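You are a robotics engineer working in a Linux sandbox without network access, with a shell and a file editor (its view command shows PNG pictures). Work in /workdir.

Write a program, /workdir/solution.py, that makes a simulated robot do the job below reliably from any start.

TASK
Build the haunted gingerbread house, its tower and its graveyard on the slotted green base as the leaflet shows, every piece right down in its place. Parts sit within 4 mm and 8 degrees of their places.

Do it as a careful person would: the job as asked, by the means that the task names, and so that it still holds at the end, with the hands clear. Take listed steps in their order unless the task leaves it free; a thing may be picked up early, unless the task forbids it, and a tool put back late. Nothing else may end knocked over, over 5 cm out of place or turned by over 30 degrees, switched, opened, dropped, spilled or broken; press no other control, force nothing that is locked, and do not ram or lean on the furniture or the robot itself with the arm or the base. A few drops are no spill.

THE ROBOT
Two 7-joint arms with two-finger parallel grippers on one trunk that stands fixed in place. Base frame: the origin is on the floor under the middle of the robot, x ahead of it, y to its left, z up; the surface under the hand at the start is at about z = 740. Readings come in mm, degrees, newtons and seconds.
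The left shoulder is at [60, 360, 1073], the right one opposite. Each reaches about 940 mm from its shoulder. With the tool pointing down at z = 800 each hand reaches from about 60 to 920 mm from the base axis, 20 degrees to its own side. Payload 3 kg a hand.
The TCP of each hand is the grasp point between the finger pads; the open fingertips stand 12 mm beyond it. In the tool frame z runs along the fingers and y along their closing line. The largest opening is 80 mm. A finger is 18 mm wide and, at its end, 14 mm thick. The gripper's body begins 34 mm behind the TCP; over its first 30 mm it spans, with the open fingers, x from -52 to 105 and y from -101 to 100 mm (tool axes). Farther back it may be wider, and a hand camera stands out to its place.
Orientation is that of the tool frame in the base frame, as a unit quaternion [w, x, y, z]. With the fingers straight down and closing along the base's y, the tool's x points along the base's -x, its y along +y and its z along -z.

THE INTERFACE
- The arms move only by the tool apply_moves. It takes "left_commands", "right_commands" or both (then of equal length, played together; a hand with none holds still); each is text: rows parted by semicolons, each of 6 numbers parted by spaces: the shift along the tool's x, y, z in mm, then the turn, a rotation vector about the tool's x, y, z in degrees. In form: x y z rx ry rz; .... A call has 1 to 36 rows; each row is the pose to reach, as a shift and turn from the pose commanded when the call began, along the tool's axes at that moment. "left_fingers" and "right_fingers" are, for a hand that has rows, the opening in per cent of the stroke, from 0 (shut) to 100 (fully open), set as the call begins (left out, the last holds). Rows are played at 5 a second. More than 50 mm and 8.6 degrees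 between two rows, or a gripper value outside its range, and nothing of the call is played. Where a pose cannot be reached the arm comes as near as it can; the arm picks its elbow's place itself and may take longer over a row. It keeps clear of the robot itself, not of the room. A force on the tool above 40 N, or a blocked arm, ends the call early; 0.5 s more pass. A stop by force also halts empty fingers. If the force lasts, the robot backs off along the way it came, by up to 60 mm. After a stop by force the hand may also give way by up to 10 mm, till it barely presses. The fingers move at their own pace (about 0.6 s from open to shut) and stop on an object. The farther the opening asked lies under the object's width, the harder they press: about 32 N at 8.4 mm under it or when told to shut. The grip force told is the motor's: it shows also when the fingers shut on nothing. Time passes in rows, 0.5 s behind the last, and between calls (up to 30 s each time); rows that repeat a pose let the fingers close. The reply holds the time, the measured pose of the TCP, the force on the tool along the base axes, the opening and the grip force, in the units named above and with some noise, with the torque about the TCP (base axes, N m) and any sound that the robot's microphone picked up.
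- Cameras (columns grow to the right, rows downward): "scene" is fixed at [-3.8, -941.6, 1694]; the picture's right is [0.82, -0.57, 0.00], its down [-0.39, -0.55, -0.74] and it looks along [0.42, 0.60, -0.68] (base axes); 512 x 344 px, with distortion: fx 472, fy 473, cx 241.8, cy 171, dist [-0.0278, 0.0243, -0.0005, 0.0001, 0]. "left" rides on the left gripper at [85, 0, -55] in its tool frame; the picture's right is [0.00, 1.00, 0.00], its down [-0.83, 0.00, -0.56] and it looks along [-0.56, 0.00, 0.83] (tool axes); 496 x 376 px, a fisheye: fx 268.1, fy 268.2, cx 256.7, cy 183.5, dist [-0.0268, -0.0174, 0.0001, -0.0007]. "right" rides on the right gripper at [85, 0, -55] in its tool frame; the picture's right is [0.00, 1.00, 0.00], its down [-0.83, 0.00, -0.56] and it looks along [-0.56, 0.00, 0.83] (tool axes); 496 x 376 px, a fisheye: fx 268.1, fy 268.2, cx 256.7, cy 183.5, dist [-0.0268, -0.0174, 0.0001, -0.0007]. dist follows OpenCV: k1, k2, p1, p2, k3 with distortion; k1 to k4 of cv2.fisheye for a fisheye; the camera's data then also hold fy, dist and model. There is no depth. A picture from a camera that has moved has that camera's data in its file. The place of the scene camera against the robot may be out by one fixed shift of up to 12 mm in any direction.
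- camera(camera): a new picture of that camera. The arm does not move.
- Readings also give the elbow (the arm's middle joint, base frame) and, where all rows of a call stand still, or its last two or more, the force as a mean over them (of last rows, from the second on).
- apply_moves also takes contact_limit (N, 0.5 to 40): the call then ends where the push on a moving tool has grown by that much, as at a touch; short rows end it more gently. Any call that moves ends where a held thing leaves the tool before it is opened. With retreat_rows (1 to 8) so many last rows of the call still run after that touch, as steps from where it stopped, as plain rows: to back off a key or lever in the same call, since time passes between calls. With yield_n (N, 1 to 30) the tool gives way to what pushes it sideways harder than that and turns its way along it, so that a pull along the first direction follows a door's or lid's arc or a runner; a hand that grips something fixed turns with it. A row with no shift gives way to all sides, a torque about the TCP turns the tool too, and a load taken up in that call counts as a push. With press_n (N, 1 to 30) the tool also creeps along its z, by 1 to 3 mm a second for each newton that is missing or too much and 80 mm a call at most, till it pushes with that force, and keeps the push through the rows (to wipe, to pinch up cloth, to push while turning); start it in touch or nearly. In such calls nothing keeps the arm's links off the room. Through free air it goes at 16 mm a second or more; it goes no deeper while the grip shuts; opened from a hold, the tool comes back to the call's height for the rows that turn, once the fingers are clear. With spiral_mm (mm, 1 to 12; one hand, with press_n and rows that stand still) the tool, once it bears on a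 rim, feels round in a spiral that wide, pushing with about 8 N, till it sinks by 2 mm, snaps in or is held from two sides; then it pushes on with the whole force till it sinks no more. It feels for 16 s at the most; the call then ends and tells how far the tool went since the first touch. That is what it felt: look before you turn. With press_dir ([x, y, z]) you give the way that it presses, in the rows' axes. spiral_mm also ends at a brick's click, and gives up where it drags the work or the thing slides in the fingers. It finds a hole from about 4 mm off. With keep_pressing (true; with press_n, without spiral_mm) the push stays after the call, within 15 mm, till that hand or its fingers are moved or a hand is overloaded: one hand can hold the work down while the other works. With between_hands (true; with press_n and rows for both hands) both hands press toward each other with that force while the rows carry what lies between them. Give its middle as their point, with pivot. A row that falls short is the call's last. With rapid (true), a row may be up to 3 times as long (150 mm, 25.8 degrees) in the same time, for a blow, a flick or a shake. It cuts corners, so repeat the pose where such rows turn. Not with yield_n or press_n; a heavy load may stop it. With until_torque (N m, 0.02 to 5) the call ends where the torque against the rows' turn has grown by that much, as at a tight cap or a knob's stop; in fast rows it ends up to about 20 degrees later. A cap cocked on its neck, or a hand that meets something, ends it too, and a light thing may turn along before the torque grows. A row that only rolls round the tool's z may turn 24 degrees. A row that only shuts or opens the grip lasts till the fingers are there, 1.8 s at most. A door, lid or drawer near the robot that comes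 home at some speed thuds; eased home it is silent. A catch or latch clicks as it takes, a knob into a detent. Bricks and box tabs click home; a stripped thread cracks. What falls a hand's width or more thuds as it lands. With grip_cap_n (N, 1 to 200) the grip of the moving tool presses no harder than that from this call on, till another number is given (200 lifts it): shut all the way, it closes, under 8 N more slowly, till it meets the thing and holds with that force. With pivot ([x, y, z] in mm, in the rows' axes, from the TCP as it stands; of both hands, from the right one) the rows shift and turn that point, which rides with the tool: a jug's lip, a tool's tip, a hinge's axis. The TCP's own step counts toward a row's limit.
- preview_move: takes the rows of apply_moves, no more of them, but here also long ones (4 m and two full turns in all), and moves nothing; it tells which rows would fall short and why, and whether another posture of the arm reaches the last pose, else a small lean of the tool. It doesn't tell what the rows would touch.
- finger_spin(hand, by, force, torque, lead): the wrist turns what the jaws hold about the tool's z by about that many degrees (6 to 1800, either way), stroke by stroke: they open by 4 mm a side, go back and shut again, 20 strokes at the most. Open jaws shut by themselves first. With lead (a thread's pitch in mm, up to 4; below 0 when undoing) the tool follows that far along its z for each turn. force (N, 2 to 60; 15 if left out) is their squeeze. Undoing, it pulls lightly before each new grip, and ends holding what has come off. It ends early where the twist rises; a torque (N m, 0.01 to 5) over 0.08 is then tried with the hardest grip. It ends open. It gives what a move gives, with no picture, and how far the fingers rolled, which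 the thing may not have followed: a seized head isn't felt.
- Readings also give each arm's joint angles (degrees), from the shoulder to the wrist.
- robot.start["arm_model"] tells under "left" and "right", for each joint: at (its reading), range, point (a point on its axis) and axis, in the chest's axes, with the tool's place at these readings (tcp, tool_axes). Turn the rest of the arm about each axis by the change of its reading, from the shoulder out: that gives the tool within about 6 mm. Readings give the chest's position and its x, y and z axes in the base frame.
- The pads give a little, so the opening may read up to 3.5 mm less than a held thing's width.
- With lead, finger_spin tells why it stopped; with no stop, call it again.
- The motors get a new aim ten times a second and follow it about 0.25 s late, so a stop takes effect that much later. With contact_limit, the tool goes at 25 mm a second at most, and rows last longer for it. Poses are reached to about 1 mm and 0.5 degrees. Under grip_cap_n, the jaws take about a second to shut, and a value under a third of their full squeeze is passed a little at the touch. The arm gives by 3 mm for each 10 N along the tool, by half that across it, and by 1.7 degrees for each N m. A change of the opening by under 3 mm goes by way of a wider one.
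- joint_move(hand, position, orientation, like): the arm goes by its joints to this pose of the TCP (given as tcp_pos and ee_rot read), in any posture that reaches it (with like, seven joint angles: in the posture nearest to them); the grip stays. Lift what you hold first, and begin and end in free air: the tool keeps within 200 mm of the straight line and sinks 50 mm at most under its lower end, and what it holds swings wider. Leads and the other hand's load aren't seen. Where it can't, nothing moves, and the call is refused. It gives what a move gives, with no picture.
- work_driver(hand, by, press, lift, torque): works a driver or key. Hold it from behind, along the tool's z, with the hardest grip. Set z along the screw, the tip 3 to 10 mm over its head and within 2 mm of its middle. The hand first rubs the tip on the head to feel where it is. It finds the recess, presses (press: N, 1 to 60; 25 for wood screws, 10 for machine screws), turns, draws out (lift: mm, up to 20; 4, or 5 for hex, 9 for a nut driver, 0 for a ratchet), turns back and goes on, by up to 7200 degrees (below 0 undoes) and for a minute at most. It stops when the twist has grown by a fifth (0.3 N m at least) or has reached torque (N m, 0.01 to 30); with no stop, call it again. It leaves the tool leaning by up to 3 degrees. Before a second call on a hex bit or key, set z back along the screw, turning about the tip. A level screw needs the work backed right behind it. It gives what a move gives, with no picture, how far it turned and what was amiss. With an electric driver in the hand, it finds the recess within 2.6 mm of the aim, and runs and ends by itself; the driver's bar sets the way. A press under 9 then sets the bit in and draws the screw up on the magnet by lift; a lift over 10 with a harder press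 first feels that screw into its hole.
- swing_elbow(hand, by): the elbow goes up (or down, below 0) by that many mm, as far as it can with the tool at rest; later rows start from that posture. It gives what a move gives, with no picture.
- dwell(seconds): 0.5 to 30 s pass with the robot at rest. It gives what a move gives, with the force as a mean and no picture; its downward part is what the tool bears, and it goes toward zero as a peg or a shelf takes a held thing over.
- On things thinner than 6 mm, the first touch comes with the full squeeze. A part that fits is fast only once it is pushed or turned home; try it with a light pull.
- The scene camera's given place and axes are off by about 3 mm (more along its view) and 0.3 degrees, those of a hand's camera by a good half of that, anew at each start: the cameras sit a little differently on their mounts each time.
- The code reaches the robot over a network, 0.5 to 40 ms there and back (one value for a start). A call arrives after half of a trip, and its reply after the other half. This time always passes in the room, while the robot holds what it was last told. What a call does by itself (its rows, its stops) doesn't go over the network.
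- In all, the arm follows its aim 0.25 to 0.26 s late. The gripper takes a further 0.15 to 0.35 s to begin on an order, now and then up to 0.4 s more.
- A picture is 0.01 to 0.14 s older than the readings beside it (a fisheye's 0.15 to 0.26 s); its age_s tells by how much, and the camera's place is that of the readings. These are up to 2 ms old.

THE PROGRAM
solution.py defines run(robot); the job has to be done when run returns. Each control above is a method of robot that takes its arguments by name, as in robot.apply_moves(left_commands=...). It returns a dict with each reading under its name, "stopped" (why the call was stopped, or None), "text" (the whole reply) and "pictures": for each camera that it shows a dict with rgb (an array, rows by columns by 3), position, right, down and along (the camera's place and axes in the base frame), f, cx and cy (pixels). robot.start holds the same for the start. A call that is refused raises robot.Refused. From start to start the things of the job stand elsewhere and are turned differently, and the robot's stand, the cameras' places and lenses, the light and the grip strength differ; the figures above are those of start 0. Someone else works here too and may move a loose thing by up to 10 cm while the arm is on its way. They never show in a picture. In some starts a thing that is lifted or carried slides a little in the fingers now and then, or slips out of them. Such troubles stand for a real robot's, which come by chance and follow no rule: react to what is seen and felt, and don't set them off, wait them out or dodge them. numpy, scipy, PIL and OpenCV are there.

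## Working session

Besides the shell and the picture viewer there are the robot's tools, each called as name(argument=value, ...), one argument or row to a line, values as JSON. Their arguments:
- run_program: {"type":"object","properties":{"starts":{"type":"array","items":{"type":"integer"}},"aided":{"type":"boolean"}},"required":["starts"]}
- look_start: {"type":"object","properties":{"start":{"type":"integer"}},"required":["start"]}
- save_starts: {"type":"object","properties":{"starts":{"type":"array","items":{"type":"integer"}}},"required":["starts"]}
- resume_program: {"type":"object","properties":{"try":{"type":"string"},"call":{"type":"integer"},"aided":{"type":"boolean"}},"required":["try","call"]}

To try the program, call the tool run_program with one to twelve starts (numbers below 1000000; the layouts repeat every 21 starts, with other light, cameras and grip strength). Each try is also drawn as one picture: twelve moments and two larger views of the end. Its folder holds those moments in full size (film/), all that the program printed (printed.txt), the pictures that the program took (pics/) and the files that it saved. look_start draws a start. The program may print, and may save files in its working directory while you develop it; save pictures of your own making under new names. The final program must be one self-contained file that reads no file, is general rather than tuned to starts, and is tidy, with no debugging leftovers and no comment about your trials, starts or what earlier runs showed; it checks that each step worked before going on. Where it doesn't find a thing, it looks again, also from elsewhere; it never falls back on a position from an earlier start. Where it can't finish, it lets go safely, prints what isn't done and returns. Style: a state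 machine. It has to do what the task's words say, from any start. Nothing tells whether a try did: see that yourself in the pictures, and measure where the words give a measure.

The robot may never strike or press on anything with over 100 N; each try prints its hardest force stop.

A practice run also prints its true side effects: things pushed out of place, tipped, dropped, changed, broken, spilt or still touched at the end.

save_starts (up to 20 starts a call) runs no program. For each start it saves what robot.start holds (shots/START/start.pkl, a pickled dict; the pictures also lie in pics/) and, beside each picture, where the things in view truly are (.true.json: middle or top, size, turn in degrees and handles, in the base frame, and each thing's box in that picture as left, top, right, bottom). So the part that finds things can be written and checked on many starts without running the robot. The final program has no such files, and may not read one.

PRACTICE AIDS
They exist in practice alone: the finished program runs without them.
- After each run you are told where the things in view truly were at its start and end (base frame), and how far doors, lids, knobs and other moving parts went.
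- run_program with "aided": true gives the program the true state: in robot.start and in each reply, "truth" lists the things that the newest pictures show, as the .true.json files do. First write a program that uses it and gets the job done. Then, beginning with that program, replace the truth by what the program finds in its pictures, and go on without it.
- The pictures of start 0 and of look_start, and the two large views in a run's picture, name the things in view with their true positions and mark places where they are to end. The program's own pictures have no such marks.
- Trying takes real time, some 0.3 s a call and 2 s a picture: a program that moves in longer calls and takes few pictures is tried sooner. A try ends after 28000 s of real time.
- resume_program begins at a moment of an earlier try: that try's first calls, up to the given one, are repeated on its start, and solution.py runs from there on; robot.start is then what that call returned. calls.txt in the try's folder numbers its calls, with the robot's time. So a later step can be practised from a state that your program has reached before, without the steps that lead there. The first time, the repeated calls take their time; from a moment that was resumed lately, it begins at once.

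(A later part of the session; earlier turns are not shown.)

```bash
cd /workdir/dev; wc -l src/*.py *.py; cat build.py ed.py
```

```text
   230 src/10_geom.py
   224 src/20_kit.py
   168 src/30_arm.py
   214 src/40_world.py
   193 src/45_plan.py
   181 src/50_body.py
   358 src/60_view.py
   207 src/70_search.py
   272 src/80_eyes.py
   260 src/90_builder.py
    14 basemap.py
    23 bench.py
     6 build.py
    18 c1.py
    39 c2.py
    18 cal.py
    50 cam.py
    10 col1.py
    27 col2.py
    67 data.py
    33 dims.py
    43 e1.py
     5 ed.py
    26 face.py
    26 feas.py
    19 held.py
    63 hooks.py
    13 lay.py
    10 lay2.py
    29 leaf.py
    12 mk.py
    32 mv.py
    16 p1.py
    35 p2.py
    11 p3.py
    24 pal.py
    16 res.py
    46 roof.py
    41 rp.py
    14 rt.py
    16 s1.py
    13 s2.py
    27 s3.py
    18 sheet.py
  2262 sol.py
    14 t.py
    14 t1.py
    19 tw.py
    22 unroll.py
    11 v1.py
    22 v2.py
    19 why.py
    32 x1.py
    13 x2.py
  5595 total
import glob,sys
src=''.join(open(f).read() for f in sorted(glob.glob('/workdir/dev/src/*.py'))).rstrip()+'\n'
open('/workdir/dev/sol.py','w').write(src)
if len(sys.argv)>1:
    extra=''.join('\n\n'+open(f'/workdir/dev/{a}.py').read() for a in sys.argv[1:] if a!='final')
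    open('/workdir/solution.py','w').write(src+extra)
def sub(f,a,b,n=1):
    f='/workdir/dev/src/'+f; s=open(f).read(); assert s.count(a)>=1,(f,a); assert n==0 or s.count(a)==n,(f,a,s.count(a)); open(f,'w').write(s.replace(a,b))
def cut(f,a,b,new):
    "replace from the start of a up to the start of b (None: end of file)"
    f='/workdir/dev/src/'+f; s=open(f).read(); i=s.index(a); j=len(s) if b is None else s.index(b,i+1); open(f,'w').write(s[:i]+new+s[j:])
```

```bash
cd /workdir/dev; cat src/10_geom.py src/20_kit.py
```

```text
"""Builds the haunted gingerbread house on its slotted base, in the order of the leaflet.

Every part is modelled as a few convex solids. The models are fitted to the hand cameras'
pictures, grasps are chosen against them, and a state machine (class Builder) takes each part
from where it is seen to its place. Lengths are in mm, angles in degrees, poses are 4x4 matrices.
"""
from collections import Counter
from copy import deepcopy
from dataclasses import dataclass, field
from enum import Enum, auto
from functools import cache, cached_property, lru_cache
from itertools import product

import cv2
import numpy as np
from scipy.sparse.csgraph import dijkstra
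from scipy.spatial import ConvexHull
from scipy.spatial.transform import Rotation

# ----------------------------------------------------------------------------------------------
# Geometry
# ----------------------------------------------------------------------------------------------

UP = np.array([0.0, 0.0, 1.0])


def pose_of(place=(0, 0, 0), rotation=np.eye(3)):
    pose = np.eye(4)
    pose[:3, :3], pose[:3, 3] = rotation, place
    return pose


def shift(x=0.0, y=0.0, z=0.0):
    return pose_of((x, y, z))


def turn(x=0.0, y=0.0, z=0.0):
    """The turn by a rotation vector, as a pose."""
    return pose_of(rotation=Rotation.from_rotvec([x, y, z], degrees=True).as_matrix())


def inverse(pose):
    return np.linalg.inv(pose)


def carry(pose, points):
    """The points, given in the frame of the pose (or of each pose), in the frame outside it."""
    place = pose[:3, 3] if pose.ndim == 2 else pose[..., None, :3, 3]
    return points @ np.swapaxes(pose[..., :3, :3], -1, -2) + place


def unit(vectors):
    return vectors / np.maximum(np.linalg.norm(vectors, axis=-1, keepdims=True), 1e-9)


def dot(a, b):
    return (a * b).sum(-1)


def rotation_vector(rotation):
    return Rotation.from_matrix(rotation).as_rotvec(degrees=True)


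def angle_between(a, b):
    return np.degrees(np.arccos(np.clip(dot(unit(a), unit(b)), -1, 1)))


def yaw_of(pose):
    return np.degrees(np.arctan2(pose[1, 0], pose[0, 0]))


def apart(a, b):
    """The distance and the angle between two poses."""
    return np.linalg.norm(a[:3, 3] - b[:3, 3]), np.linalg.norm(rotation_vector(a[:3, :3].T @ b[:3, :3]))


def along_line(a, b, spacing):
    """Points spread evenly between a and b, and the length that each stands for."""
    length = np.linalg.norm(b - a)
    count = max(1, round(length / spacing))
    return a + np.outer((np.arange(count) + 0.5) / count, b - a), length / count


# A point on an edge: its direction, the normals of the two faces, and the way into the material.
EDGE = np.dtype([("at", float, 3), ("along", float, 3), ("one", float, 3), ("other", float, 3),
                 ("inward", float, 3), ("length", float), ("colour", int)])
# A point on a face.
SPOT = np.dtype([("at", float, 3), ("normal", float, 3), ("area", float), ("colour", int)])


def edge_points(a, b, one, other, inward, colour, spacing):
    points, length = along_line(a, b, spacing)
    return [(p, unit(b - a), one, other, unit(inward), length, colour) for p in points]


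class Solid:
    """A convex piece of one colour."""

    def __init__(self, corners, colour, spacing=3.5):
        hull = ConvexHull(np.array(corners, float))
        self.colour, self.corners = colour, hull.points[hull.vertices]
        self.planes = np.unique(hull.equations.round(4), axis=0)
        edges, spots = [], []
        for i, triangle in enumerate(hull.simplices):
            normal = hull.equations[i, :3]
            for k, j in enumerate(hull.neighbors[i]):
                beside = hull.equations[j, :3]
                if j > i and normal @ beside < 0.9999:
                    a, b = hull.points[np.delete(triangle, k)]
                    edges += edge_points(a, b, normal, beside, -normal - beside, colour, spacing)
            a, b, c = hull.points[triangle]
            area = np.linalg.norm(np.cross(b - a, c - a)) / 2
            count = max(1, round(area / (1.6 * spacing) ** 2))
            for n in range(count):
                u, v = np.sqrt((n + 0.5) / count), (0.5 + 0.618 * n) % 1
                spots.append((a + u * (b - a + v * (c - b)), normal, area / count, colour))
        self.edges, self.spots = np.array(edges, EDGE), np.array(spots, SPOT)

    def outside(self, points):
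        """How far the points lie outside the solid (below zero: inside)."""
        return (points @ self.planes[:, :3].T + self.planes[:, 3]).max(-1)

    def entry(self, eye, rays):
        """How far each ray from the eye runs until it enters the solid (inf if it misses)."""
        slope = rays @ self.planes[:, :3].T
        reach = -(eye @ self.planes[:, :3].T + self.planes[:, 3]) / np.where(slope == 0, 1e-12, slope)
        enter = np.where(slope < 0, reach, 0).max(1)
        return np.where(enter < np.where(slope >= 0, reach, np.inf).min(1), enter, np.inf)


def block(x, y, z, colour, spacing=3.5):
    return Solid(list(product(x, y, z)), colour, spacing)


def square(width, z, colour):
    return block((-width / 2, width / 2), (-width / 2, width / 2), z, colour)


def plate(outline, thickness, colour):
    """A flat piece with this outline in x and z."""
    return Solid([(x, y, z) for x, z in outline for y in (-thickness / 2, thickness / 2)], colour)


def circle(radius, count=20):
    angles = np.linspace(0, 2 * np.pi, count, endpoint=False)
    return radius * np.column_stack([np.cos(angles), np.sin(angles)])


def lathe(profile, colour):
    """A round piece about z with this profile of radius and height."""
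    return Solid([(x, y, z) for radius, z in profile for x, y in circle(radius)], colour)


def rectangle(width, depth):
    return np.array([(-1, -1), (1, -1), (1, 1), (-1, 1)]) * (width / 2, depth / 2)


def slab(x, y, z, rounding, colour):
    """A level board with rounded corners."""
    ring = circle(rounding, 12)
    inner = product((x[0] + rounding, x[1] - rounding), (y[0] + rounding, y[1] - rounding))
    return Solid([(u, v, w) for corner in inner for u, v in ring + corner for w in z], colour, 9)


def rim(outline, middle, colour):
    """The edge points of a level outline that has this colour around it."""
    corners = np.column_stack([outline, np.zeros(len(outline))]) + middle
    edges = []
    for a, b in zip(corners, np.roll(corners, -1, 0)):
        edges += edge_points(a, b, UP, -UP, np.cross(b - a, UP), colour, 6.0)
    return np.array(edges, EDGE)


def piping(outline, colour):
    """The points of a raised line that runs round this outline in x and z on both faces of a panel."""
    edges = []
    for side in (-1, 1):
        corners, face = np.array([(x, 4 * side, z) for x, z in outline], float), np.array([0.0, side, 0])
        for a, b in zip(corners, np.roll(corners, -1, 0)):
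            edges += edge_points(a, b, face, -face, np.cross(b - a, face) - face, colour, 4.5)
    return np.array(edges, EDGE)


class Shape:
    """Convex solids that move as one, and rims drawn on them."""

    def __init__(self, solids, rims=()):
        self.solids = solids
        self.corners = np.concatenate([s.corners for s in solids])
        self.middle = (self.corners.min(0) + self.corners.max(0)) / 2
        self.radius = np.linalg.norm(self.corners - self.middle, axis=1).max()
        edges, spots = np.concatenate([s.edges for s in solids]), np.concatenate([s.spots for s in solids])
        self.spots = spots[self.outside(spots["at"] + 0.3 * spots["normal"]) > 0]
        self.edges = np.concatenate([edges, *rims])
        self.skin = np.concatenate([self.corners, edges["at"], self.spots["at"]])

    def outside(self, points):
        return np.min([s.outside(points) for s in self.solids], axis=0)

    def entry(self, pose, eye, rays):
        """How far each ray runs until it meets the shape at this pose."""
        eye, rays = carry(inverse(pose), eye), rays @ pose[:3, :3]
        reach = np.full(len(rays), np.inf)
        near = np.linalg.norm(np.cross(rays, self.middle - eye), axis=1) < self.radius
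        if near.any():
            reach[near] = np.min([s.entry(eye, rays[near]) for s in self.solids], axis=0)
        return reach

    def outline(self, pose, eye):
        """The edge points of the shape at this pose that the eye sees against something else."""
        eye, edges = carry(inverse(pose), eye), self.edges
        sight = unit(edges["at"] - eye)
        keep = dot(sight, edges["one"]) * dot(sight, edges["other"]) < 0
        edges, sight = edges[keep], sight[keep]
        outward = np.cross(sight, edges["along"])
        edges["length"] *= np.linalg.norm(outward, axis=1)
        outward = -unit(outward) * np.sign(dot(outward, edges["inward"]))[:, None]
        flat = dot(edges["one"], edges["other"]) < -0.999
        beside, reach = unit(edges["at"] + 0.7 * outward - eye), np.linalg.norm(edges["at"] - eye, axis=1)
        keep = np.ones(len(edges), bool)
        for solid in self.solids:
            met = solid.entry(eye, beside)
            hidden = np.where(edges["colour"] == solid.colour, met < np.inf, met < reach + 1)
            keep &= np.where(flat, met > reach - 6, ~hidden)
        edges = edges[keep]
        edges["at"], edges["along"] = carry(pose, edges["at"]), edges["along"] @ pose[:3, :3].T
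        edges["inward"] = -outward[keep] @ pose[:3, :3].T
        return edges


# ----------------------------------------------------------------------------------------------
# The kit. A part's frame has z up and its origin where the part's tab or peg meets its body.
# ----------------------------------------------------------------------------------------------

PALE, BLUE, WOOD, GREEN, BISCUIT, PURPLE, ORANGE, BRICK, STONE, LIQUORICE, YELLOW, BLACK, ICING = range(13)

TABLE_Z, RACK_Z, BASE_Z = 740.0, 764.5, 768.0
PEG, PANEL, PLAY = 9.5, 7.0, 1.0


@dataclass(eq=False)
class Kind:
    """A sort of part.
    holds: places for the pads, as (middle, heading of the closing line, its slant, cost).
    peg: the length of its tab, or the sort of its peg.
    sides: in how many headings it has the same form; faces: in how many it also looks the same.
    rests: the tilts at which it can rest. marks: spots of colour that tell how it is turned."""
    name: str
    shape: Shape
    holds: list
    peg: object = None
    sides: int = 2
    faces: int = 2
    rests: tuple = (0, 90)
    marks: np.ndarray = None

    def twist(self, steps):
        return turn(z=360 * steps / self.sides)

    def fits(self, peg):
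        """Whether it can stand in the slot or hole that is made for this tab or peg."""
        if all(isinstance(length, (int, float)) for length in (peg, self.peg)):
            return peg >= self.peg
        return peg is not None and peg == self.peg


ACROSS, ALONG, ROUND = 0, 90, 24


def tab(length, colour):
    return block((-length / 2, length / 2), (-PANEL / 2, PANEL / 2), (-PEG, 0), colour)


def round_peg(colour):
    return lathe([(6.0, -PEG), (6.9, 1 - PEG), (6.9, 0)], colour)


def marks(colour, *places):
    """Spots of this colour at these (place, normal)."""
    return np.array([(place, normal, 1, colour) for place, normal in places], SPOT)


def face_holds(*places):
    """Holds across a panel's thickness at these (x, z, cost) and at their mirror images."""
    return [((side * x, 0, z), ACROSS, 0, cost) for x, z, cost in places for side in {1, -1 if x else 1}]


def middle_holds(heading, *places):
    """Holds on a part's axis at these (z, cost)."""
    return [((0, 0, z), heading, 0, cost) for z, cost in places]


def gable(name, tab_length):
    wall = plate([(-45, 0), (45, 0), (45, 59.5), (0, 104.5), (-45, 59.5)], PANEL, BISCUIT)
    holds = face_holds((0, 84, 0), (0, 91, 0.2), (12, 76, 0.1), (23, 65, 0.1), (34, 52, 0.3), (34, 32, 0.5))
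    holds += [((side * 15.2, 0, 77.5), ALONG, side * 22.5, 5) for side in (-1, 1)]
    icing = piping([(-42, 4), (42, 4), (42, 58), (0, 100), (-42, 58)], ICING)
    return Kind(name, Shape([wall, tab(tab_length, BISCUIT)], [icing]), holds, tab_length)


def side_wall():
    wall = block((-30.5, 30.5), (-PANEL / 2, PANEL / 2), (0, 58), BISCUIT)
    holds = face_holds((0, 47, 0), (0, 53, 0.2), (20, 48, 0.2), (23, 53, 0.4))
    holds += middle_holds(ALONG, (47, 0.2), (53, 0.3), (32, 0.2))
    icing = piping([(-27.5, 4), (27.5, 4), (27.5, 55), (-27.5, 55)], ICING)
    return Kind("side wall", Shape([wall, tab(40, BISCUIT)], [icing]), holds, 40)


def fence():
    solids = [tab(56, STONE), block((-36.5, 36.5), (-PANEL / 2, PANEL / 2), (0, 7), STONE),
              block((-36.5, 36.5), (-PANEL / 2, PANEL / 2), (14.5, 19), STONE)]
    solids += [plate([(x - 3.5, 7), (x + 3.5, 7), (x + 3.5, 23), (x, 28.5), (x - 3.5, 23)], PANEL, STONE)
               for x in range(-33, 34, 11)]
    holds = face_holds((0, 14, 0), (0, 20, 0.2), (11, 16, 0.1), (22, 16, 0.2), (27.5, 19, 0.4))
    return Kind("fence", Shape(solids), holds + middle_holds(ALONG, (15, 0.8), (19, 0.9)), 56)


def gravestone():
    head = [(x, 22 + z) for x, z in circle(13, 16) if z > -1] + [(-13, 0), (13, 0)]
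    holds = face_holds((0, 20, 0), (0, 27, 0.1), (6, 23, 0.2), (8, 27, 0.3))
    holds += middle_holds(ALONG, (18, 0.1), (25, 0.3))
    holds += [((rise * np.sin(np.radians(slant)), 0, 22 + rise * np.cos(np.radians(slant))), ALONG, slant, 1.0)
              for slant in (-30, -20, 20, 30) for rise in (6,)]
    return Kind("gravestone", Shape([plate(head, PANEL, STONE), tab(16, STONE)]), holds, 16)


def tree():
    solids = [tab(21.5, LIQUORICE), block((-12.5, 12.5), (-PANEL / 2, PANEL / 2), (0, 6), LIQUORICE),
              plate([(-5, 6), (5, 6), (4.2, 79), (0, 82), (-4.2, 79)], PANEL, LIQUORICE)]
    for side in (-1, 1):
        for a, b, radius in (((0, 32), (18, 44), 3), ((18, 44), (20, 58), 3),
                             ((0, 62), (12, 73), 2.6), ((12, 73), (13.5, 87), 2.6)):
            ends = [(side * (x + u), z + v) for x, z in (a, b) for u, v in circle(radius, 8)]
            solids.append(plate(ends, PANEL, LIQUORICE))
    holds = face_holds((0, 68, 0), (0, 75, 0.2), (0, 58, 0.2)) + middle_holds(ALONG, (81, 0.7), (55, 0.5))
    return Kind("tree", Shape(solids), holds, 21.5)


def roof():
    slopes = [plate([(0, 51), (0, 58.2), (side * 58.2, 0), (side * 51, 0)], 91.5, PURPLE) for side in (-1, 1)]
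    holds = middle_holds(ACROSS, (68, 0.1), (71, 0.2)) + middle_holds(ALONG, (63, 0), (67, 0.1))
    return Kind("roof", Shape(slopes + [square(22, (48, 72.4), PURPLE)]), holds, rests=(0,))


def drum(name, radius, height, window_z):
    body = lathe([(radius, 0), (radius, height)], BISCUIT)
    holds = middle_holds(ACROSS, (height - 22, 0), (height - 13, 0.05), (height - 6, 0.3))

    def around(headings, *heights):
        normals = [turn(z=heading)[:3, 0] for heading in headings]
        return [(radius * normal + z * UP, normal) for normal in normals for z in heights]

    across = [heading + 57 * aside / radius for heading in range(0, 360, 90) for aside in range(-4, 5, 2)]
    windows, ring = around(across, window_z - 5, window_z + 4), around(range(0, 360, 9), height - 1.3)
    looks = np.concatenate([marks(YELLOW, *windows), marks(ICING, *ring)])
    return Kind(name, Shape([body, round_peg(BISCUIT)]), holds, "round", ROUND, 4, (0, 90, 180), looks)


def spire():
    solids = [lathe([(20.3, 0), (21.2, 5), (19.3, 11), (15, 18), (9.2, 26)], PURPLE),
              lathe([(9.2, 26), (0.8, 48.4)], PURPLE), round_peg(PURPLE)]
    return Kind("spire", Shape(solids), middle_holds(ACROSS, (7, 0), (11, 0.1)), "round", ROUND, ROUND, (0, 31, 116))


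def chimney():
    cap = [(x, y, z) for width, z in ((21.6, 19.7), (21.6, 23), (19.6, 24.5)) for x, y in rectangle(width, width)]
    solids = [square(12, (-PEG, 0), BRICK), square(18, (0, 19.7), BRICK), Solid(cap, PALE)]
    return Kind("chimney", Shape(solids), middle_holds(ACROSS, (17, 0), (22, 0.1)), "square", 4, 4, (0, 84, 180))


def pumpkin():
    solids = [lathe([(8, 0), (12.7, 4), (14.3, 9), (14.2, 13), (12.4, 18), (7, 21)], ORANGE), round_peg(ORANGE),
              square(3.4, (20.5, 27), ORANGE)]
    holds = middle_holds(ACROSS, (12, 0), (15, 0.2))
    return Kind("pumpkin", Shape(solids), holds, "round", ROUND, ROUND, (0, 58, 145), marks(BLACK, ((0, 0, 23), UP)))


def ghost():
    body = lathe([(14.4, 0), (13.2, 12), (11.7, 22), (9.8, 29), (7.4, 34), (4.4, 37), (1, 38.8)], PALE)
    holds = middle_holds(ACROSS, (13, 0), (19, 0.1), (24, 0.4))
    face = marks(BLACK, ((-4.3, -10.1, 27.3), (-0.4, -0.9, 0.2)), ((4.3, -10.1, 27.3), (0.4, -0.9, 0.2)),
                 ((0, -12.2, 20.3), (0, -1, 0.1)))
    return Kind("ghost", Shape([body, round_peg(PALE)]), holds, "round", ROUND, 1, (0, 98), face)


KINDS = {kind.name: kind for kind in (
    side_wall(), gable("window gable", 70), gable("door gable", 50), roof(), drum("wide drum", 20, 52, 22),
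    drum("slim drum", 16, 40, 19), spire(), chimney(), pumpkin(), ghost(), tree(), gravestone(), fence())}


@dataclass(eq=False)
class Place:
    """Where a part may be put: its pose on the base, on the bench or on the part named. The leaflet's
    places have the number of their step and, once it is there, their part. Where there is no
    socket, the part just lies."""
    step: int
    kind: str
    pose: np.ndarray
    on: str = "base"
    socket: bool = True
    part: object = None


def leaflet_places():
    return [Place(2, "side wall", shift(-66.5, 30) @ turn(z=90)), Place(2, "side wall", shift(16.5, 30) @ turn(z=90)),
            Place(2, "window gable", shift(-25, 65)), Place(3, "door gable", shift(-25, -5)),
            Place(4, "roof", shift(-25, 30, 53.2)),
            Place(5, "wide drum", shift(72, 42)), Place(5, "slim drum", shift(z=52), "wide drum"),
            Place(6, "spire", shift(z=40), "slim drum"), Place(6, "chimney", shift(z=72.6), "roof"),
            Place(7, "pumpkin", shift(-66, -40)), Place(7, "ghost", shift(-108, -34)),
            Place(7, "tree", shift(-110, 40)),
            Place(8, "gravestone", shift(32, -36)), Place(8, "gravestone", shift(70, -36)),
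            Place(8, "gravestone", shift(108, -36)),
            Place(9, "fence", shift(-90, -76)), Place(9, "fence", shift(70, -76))]


def base_shape():
    """The green base, with its origin in the middle of its top."""
    slots = [(-25, 65, 70, PANEL), (-25, -5, 50, PANEL), (-66.5, 30, PANEL, 40), (16.5, 30, PANEL, 40),
             (-110, 40, 22, PANEL), (32, -36, 16, PANEL), (70, -36, 16, PANEL), (108, -36, 16, PANEL),
             (-90, -76, 56, PANEL), (70, -76, 56, PANEL)]
    rims = [rim(rectangle(w + PLAY, d + PLAY), (x, y, 0), GREEN) for x, y, w, d in slots]
    rims += [rim(circle(7.7, 12), (x, y, 0), GREEN) for x, y in ((72, 42), (-108, -34), (-66, -40))]
    rims += [rim(rectangle(23.1, 10.6), (-25 + 2 * (-1) ** n, -20 - 15 * n, 0.6), GREEN) for n in range(5)]
    return Shape([slab((-142, 142), (-92, 92), (-16, 0), 8, GREEN)], rims)


# The bench is the mat with its two racks; its origin is the mat's middle, level with the racks' tops.
RACK_SLOTS = [("window gable", -215, 100), ("tree", -320, 100), ("door gable", -215, 10), ("side wall", -320, 10),
              ("side wall", -215, -45), ("fence", -320, -45), ("fence", -215, -100),
              ("gravestone", 195, -112), ("gravestone", 253, -112), ("gravestone", 311, -112)]
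RACK_HOLES = [("wide drum", 195, 0), ("slim drum", 265, 0), ("spire", 335, 0), ("pumpkin", 195, -60), ("ghost", 265, -60),
              ("chimney", 335, -60)]


def bench_shape():
    slabs = [slab((-387, 387), (-162, 162), (-24.5, -12.5), 5, BLUE),
             slab((-365, -164), (-122, 122), (-12.5, 0), 6, WOOD), slab((165, 365), (-130, 30), (-12.5, 0), 6, WOOD)]
    return Shape(slabs, [rim(rectangle(13, 13) if name == "chimney" else circle(7.7, 12), (x, y, 0), WOOD)
                         for name, x, y in RACK_HOLES])


def leaflet_shape():
    """The leaning sheet and its green view from above, with the origin in the middle of its foot."""
    lean = shift(z=2) @ turn(x=-28.5)
    boxes = ((((-210, 210), (0, 3), (0, 299)), PALE), (((73, 179), (-1.5, 0), (12, 80)), GREEN),
             (((95, 137), (-2, -1.5), (41, 74)), PURPLE))
    return Shape([Solid(carry(lean, np.array(list(product(*box)), float)), colour, 9) for box, colour in boxes])


BASE, BENCH, LEAFLET = base_shape(), bench_shape(), leaflet_shape()
PATH = Shape([block((-39, -11), (-86, -14), (0, 0.6), PALE, 100)])
```

```bash
cd /workdir/dev; cat src/90_builder.py hooks.py
```

```text
# ----------------------------------------------------------------------------------------------
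# The job
# ----------------------------------------------------------------------------------------------

class State(Enum):
    SURVEY = auto()
    PLAN = auto()
    FIND = auto()
    PICK = auto()
    CARRY = auto()
    INSERT = auto()
    CHECK = auto()
    RECOVER = auto()
    FINISH = auto()
    DONE = auto()


@dataclass
class Aim:
    """Where the part in the hand is to go: the place, its twist there, the arm's posture and the opening to let go."""
    place: Place
    twist: int
    joints: np.ndarray
    opening: float


# Where a part may wait to be measured, in the frame of its goal.
HOVERS = [(x, y, z) for z in (22, 36, 60, 100) for x, y in ((0, 0), (0, 8), (0, -8), (8, 0), (-8, 0))]
TOUCH, SEATED = 6.0, 2.2
MOST_STEPS = 45


class Builder:
    """The state machine. Each state is a method that returns the next one."""

    def __init__(self, robot):
        self.world = World()
        self.body = Body(robot, self.world)
        self.eyes = Eyes(self.body)
        self.leg = self.aim = self.origin = None
        self.early, self.surveys, self.steps, self.misses = [], 0, Counter(), Counter()

    def run(self):
        state = State.SURVEY
        while state is not State.DONE:
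            self.steps[len(self.world.open_places())] += 1
            if max(self.steps.values()) > MOST_STEPS:
                state = State.FINISH
            try:
                state = getattr(self, state.name.lower())()
            except (Setback, self.body.robot.Refused) as setback:
                print(f"{state.name.lower()}: {setback}")
                state = State.DONE if state is State.FINISH else State.RECOVER
        for place in self.world.open_places():
            print(f"not done: step {place.step}, {place.kind}")

    def survey(self):
        self.surveys += 1
        self.eyes.survey((0, 40, -40)[(self.surveys - 1) % 3])
        self.early = shut_in(self.world, self.body.arms)
        return State.PLAN

    def plan(self):
        world, arms = self.world, self.body.arms
        if not world.open_places():
            return State.FINISH
        while self.early:
            self.leg = leg_aside(world, arms, self.early.pop())
            if self.leg:
                return State.PICK
        self.leg = best_leg(world, arms, world.open_places()[0])
        if self.leg:
            return State.PICK
        self.misses["way"] += 1
        return State.SURVEY if self.misses["way"] < 4 else State.FINISH

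    def find(self):
        if self.eyes.find_again(self.leg.part):
            return State.PLAN
        self.leg.part.pose = None
        return State.SURVEY

    def pick(self):
        body, leg = self.body, self.leg
        hand, part, planned = leg.hand, leg.part, leg.part.pose
        hover = planned @ leg.grasp @ shift(z=-APPROACH)
        body.travel(hand, body.arms[hand].solve(hover[None], leg.joints[None])[0][0], leg.opening)
        if not self.eyes.confirm(part, self.eyes.look(hand)):
            return State.FIND
        distance, angle = apart(planned @ leg.grasp, part.pose @ leg.grasp)
        if distance > 5 or angle > 10:
            return State.PLAN
        tool = part.pose @ leg.grasp
        body.slide(hand, tool @ shift(z=-28))
        if body.slide(hand, tool, 5, contact_limit=TOUCH):
            body.slide(hand, hover)
            print(f"pick: the fingers met something at the {part.name}")
            return State.FIND
        body.settle(hand, tool, 0.7)
        body.fingers(hand, 0)
        if not -5 < body.gap(hand) - leg.width < 3:
            body.fingers(hand, leg.opening)
            body.slide(hand, hover)
            print(f"pick: the fingers did not close on the {part.name}")
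            return State.FIND
        in_tool = inverse(body.tool(hand)) @ part.pose
        in_tool[1, 3] = inverse(leg.grasp)[1, 3]
        self.origin = Place(0, part.name, inverse(self.world.bench.pose) @ part.pose, "bench", part.seated)
        body.loads[hand], part.seated, part.doubt, self.aim = (part, in_tool), False, 0, None
        body.play(hand, [shift(z=z) @ body.tool(hand) for z in (4, 10, 20, APPROACH)])
        self.keep_hold()
        return State.CARRY

    def keep_hold(self):
        """Checks that the part is still in the fingers."""
        self.body.place_loads()
        if self.body.gap(self.leg.hand) < min(3, self.leg.width - 4):
            raise Setback(f"the {self.leg.part.name} has left the fingers")

    def goal(self):
        return self.world.goal(self.aim.place) @ self.leg.part.kind.twist(self.aim.twist)

    def take_aim(self):
        """Chooses where and how the part can be let go as it now sits in the fingers."""
        body, leg = self.body, self.leg
        (part, in_tool), arm, terrain = body.loads[leg.hand], body.arms[leg.hand], body.terrain()
        twists = np.arange(part.kind.sides)
        grasps = Grasps(np.array([[part.kind.twist(side) @ inverse(in_tool)] for side in twists]), np.array([leg.width]), np.zeros(1))
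        places = [leg.place] * (self.misses[leg.place] % 4 < 3) + self.world.sockets(part) + [self.origin]
        for place in places:
            end = stances(terrain, arm, grasps, self.world.goal(place), place.socket)
            costs = end.put_cost[:, 0] + np.linalg.norm((end.joints[:, 0] - body.joints(leg.hand)) * JOINT_WEIGHTS, axis=1) / 150
            if place is leg.place and place is self.world.open_places()[0]:
                costs += heading_costs(part)
            if self.aim and self.aim.place is place:
                costs += 2 * np.array([apart(tool, body.tool(leg.hand))[1] > 9 for tool in end.tools[:, 0]])
            elif place is leg.place:
                costs += 1.5 * (twists != leg.twist)
            if costs.min() < np.inf:
                twist = costs.argmin()
                self.aim = Aim(place, twist, end.joints[twist, 0], end.put_opening[twist, 0])
                return
        raise Setback(f"there is nowhere to put the {part.name} as it is held")

    def hover_posture(self):
        """A posture that holds the part over its goal, with some room around it."""
        body, hand, goal = self.body, self.leg.hand, self.goal()
        level = turn(z=yaw_of(goal))[:3, :3]
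        tools = np.array([shift(*(level @ hover)) @ goal @ inverse(body.loads[hand][1]) for hover in HOVERS])
        postures, strains = body.arms[hand].solve(tools, np.tile(self.aim.joints, (len(tools), 1)))
        rooms = body.room_along(hand, postures, body.terrain(), body.arms[OTHER[hand]].trunk, [self.leg.width])
        return postures[np.where(np.isfinite(strains), np.minimum(rooms, 5), -np.inf).argmax()]

    def carry(self):
        body, eyes, hand, part = self.body, self.eyes, self.leg.hand, self.leg.part
        self.take_aim()
        body.travel(hand, self.hover_posture())
        self.keep_hold()
        watcher = eyes.move_to_see([OTHER[hand]], part, [unit(part.middle - eyes.lens(hand)[:3, 3])])
        views = eyes.look(hand, *[watcher] * bool(watcher))
        self.keep_hold()
        ground, below = self.world.ground(self.aim.place), self.world.below(self.aim.place)
        if not eyes.follow_ground(ground, views):
            raise Setback(f"the {ground.name} is not where it was")
        if below and not eyes.confirm(below.part, views):
            raise Setback(f"the {below.kind} is not in its place")
        if not eyes.measure_load(hand, views):
            raise Setback(f"the {part.name} does not show in the fingers")
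        self.take_aim()
        goal = self.goal()
        aside, angle = np.linalg.norm((goal - part.pose)[:2, 3]), apart(goal, part.pose)[1]
        return State.INSERT if aside < 14 and angle < 12 else State.CARRY

    def insert(self):
        body, hand, part, socket = self.body, self.leg.hand, self.leg.part, self.aim.place.socket
        tool = self.goal() @ inverse(body.loads[hand][1])
        hover, above = body.tool(hand), shift(z=PEG + 2.5) @ tool

        def height():
            return body.tool(hand)[2, 3] - tool[2, 3]

        stopped = body.slide(hand, shift(z=max(height(), PEG + 6)) @ tool, 5, contact_limit=TOUCH)
        stopped = stopped or body.slide(hand, above, 4, contact_limit=TOUCH)
        if not stopped:
            body.settle(hand, above, 0.3)
            body.slide(hand, shift(z=-2) @ tool, 2, contact_limit=TOUCH if socket else 3)
        if socket and SEATED < height() < PEG + 4:
            down = body.tool(hand)[:3, :3].T @ -UP
            body.play(hand, [body.tool(hand)], press_n=9, spiral_mm=3, press_dir=down.round(4).tolist())
        short = height()
        if short > (SEATED if socket else 5):
            body.play(hand, [shift(z=rise) @ body.tool(hand) for rise in np.linspace(0, hover[2, 3] - body.tool(hand)[2, 3], 4)])
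            self.misses[self.aim.place] += 1
            raise Setback(f"the {part.name} stopped {short:.0f} mm short")
        self.keep_hold()
        self.let_go(self.aim.opening)
        part.seated = socket
        return State.CHECK

    def let_go(self, opening):
        body, hand = self.body, self.leg.hand
        body.fingers(hand, opening)
        body.loads[hand] = None
        body.play(hand, [body.tool(hand) @ shift(z=-back) for back in (4, 12, 24, APPROACH)])

    def check(self):
        eyes, part, place = self.eyes, self.leg.part, self.aim.place
        if not place.socket:
            part.doubt = 2
            return State.PLAN
        views = eyes.look(*HANDS)
        eyes.follow_ground(self.world.ground(place), views)
        pose, goal = eyes.measure_seat(part, views), self.goal()
        if pose is None:
            return State.FIND
        part.pose = pose
        if np.linalg.norm((pose - goal)[:3, 3]) > 3 or angle_between(pose[:3, 2], UP) > 5:
            print(f"check: the {part.name} does not sit right")
            part.seated = False
            return State.PLAN
        heading = yaw_of(pose) if part.kind.sides == ROUND else yaw_of(goal)
        part.pose = shift(*pose[:2, 3], goal[2, 3]) @ turn(z=heading)
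        if place.step and place.kind == part.name and place is self.world.open_places()[0] and self.faces_right(part, place):
            place.part = part
        return State.PLAN

    def faces_right(self, part, place):
        """Whether a part with one face looks the way that the leaflet shows, or can be turned no better."""
        if part.kind.faces > 1:
            return True
        self.eyes.find_face(part, [])
        self.misses["face"] += 1
        return not part.faced or self.misses["face"] > 3 or apart(part.pose, self.world.goal(place))[1] < 6

    def recover(self):
        body = self.body
        body.rest()
        if self.leg is None or body.loads[self.leg.hand] is None:
            return State.SURVEY
        try:
            self.keep_hold()
        except Setback:
            body.loads[self.leg.hand] = None
            self.leg.part.pose = self.world.laid_down(self.leg.part.shape, self.leg.part.pose)
            return State.FIND
        return State.CARRY

    def finish(self):
        body = self.body
        for hand in HANDS:
            if body.loads[hand]:
                body.slide(hand, shift(z=-300) @ body.tool(hand), 5, contact_limit=3)
                self.let_go(min(STROKE, self.leg.width + 12))
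        for hand in HANDS:
            body.park(hand)
        return State.DONE


def run(robot):
    Builder(robot).run()
import time, pickle, resource
_T0=time.time(); _LOG=[]; _B=[None]
def _r(a,n=1): return np.round(np.asarray(a,float),n).tolist()
def _tw(a,b):
    d=inverse(a)@b; return _r(np.r_[d[:3,3],rotation_vector(d[:3,:3])])
def _wrap(cls,name,after):
    f=getattr(cls,name)
    def g(self,*a,**k):
        r=f(self,*a,**k); after(self,r,*a,**k); return r
    setattr(cls,name,g)
def _state(name):
    f=getattr(Builder,name)
    def g(self):
        c=time.process_time(); _B[0]=self
        try: r=f(self); return r
        finally:
            l=self.leg
            print(f"[{self.body.reading['clock']:.0f}s c{_N[0]} p{_N[1]} cpu{time.process_time()-c:.1f}] {name}"+(f" {l.part.name} {l.hand} cost {l.cost:.1f} w{l.width:.0f} lean {angle_between((l.part.pose@l.grasp)[:3,2],-UP):.0f} -> {l.place.on} {l.place.kind} step {l.place.step}" if l and name=='plan' and l.part.pose is not None else ''),flush=True)
            w=self.world
            _LOG.append((name,_N[0],_N[1],[(t.pose,t.seated,t.faced,t.doubt) for t in [w.base,w.bench,w.leaflet]+w.parts],[w.parts.index(p.part) if p.part else None for p in w.places],{h:(c.mount,c.tints) for h,c in self.eyes.cameras.items()} if name=='survey' else None))
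            pickle.dump((_LOG,_V),open('log.pkl','wb'))
    setattr(Builder,name,g)
for _n in State:
    if _n is not State.DONE: _state(_n.name.lower())
_N=[0,0]; _V=[]
class _Robot:
    def __init__(s,r): s.r=r; s.start=r.start; s.Refused=r.Refused
    def __getattr__(s,n):
        def g(**k):
            _N[0]+=1; _N[1]+=n=='camera'
            r=getattr(s.r,n)(**k)
            if n=='apply_moves' and (r['stopped'] or 'spiral_mm' in k):
                h='left' if 'left_commands' in k else 'right'
                print('      stop:',str(r['stopped'])[:70],'F',r[h+'_contact_force'],[v for q,v in r.items() if 'first touch' in q])
            return r
        return g
def _look(self,r,*hands):
    b=self.body; w=self.world
    for h,v in zip(hands,r): _V.append((h,[(b.gap(x),b.tool(x)) for x in HANDS],[t.pose for t in [w.base,w.bench,w.leaflet]+w.parts],self.cameras[h].mount,{x:(w.parts.index(l[0]),l[1]) for x,l in b.loads.items() if l},v.drift))
_wrap(Eyes,'look',_look)
_wrap(Eyes,'follow_ground',lambda s,r,g,V:print('    drift',[_r(twist_of(v.drift)) for v in V]))
_judge=judge; _last=[None]
def judge(views,shape,pose,others):
    _last[0]=_judge(views,shape,pose,others); return _last[0]
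def _moved(cls,name,get):
    f=getattr(cls,name)
    def g(self,*a,**k):
        t=get(self,*a); p=None if t.pose is None else t.pose.copy(); r=f(self,*a,**k); q=r if isinstance(r,np.ndarray) else t.pose; v=_last[0]
        print(f"    {name} {t.name}",r is not None and r is not False,_tw(p,q) if p is not None and q is not None else None if q is None else (_r(q[:3,3]),round(angle_between(q[:3,2],UP))),f"e{v.edges:.2f} n{v.seen:.0f}" if v else '', 'faced' if t.faced else '')
        return r
    setattr(cls,name,g)
for _n in ('follow_ground','confirm','search','measure_seat','find_ground'): _moved(Eyes,_n,lambda s,t,*a:t)
_moved(Eyes,'measure_load',lambda s,h,*a:s.body.loads[h][0])
_wrap(Eyes,'calibrate',lambda s,r,v:print('    mounts',[_tw(np.eye(4),c.mount) for c in s.cameras.values()]))
_lg=Builder.let_go
def _let_go(self,o):
    h=self.leg.hand
    if self.aim: print('    release',_tw(self.goal(),self.leg.part.pose),'F',self.body.reading[h+'_contact_force'],'gap',self.body.gap(h),'lean %.0f'%angle_between(self.body.tool(h)[:3,2],-UP))
    _lg(self,o)
Builder.let_go=_let_go
def run(robot):
    Builder(_Robot(robot)).run()
    print('real %.0f s, cpu %.0f s, mem %.0f MB'%(time.time()-_T0,time.process_time(),resource.getrusage(0).ru_maxrss/1000))
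```

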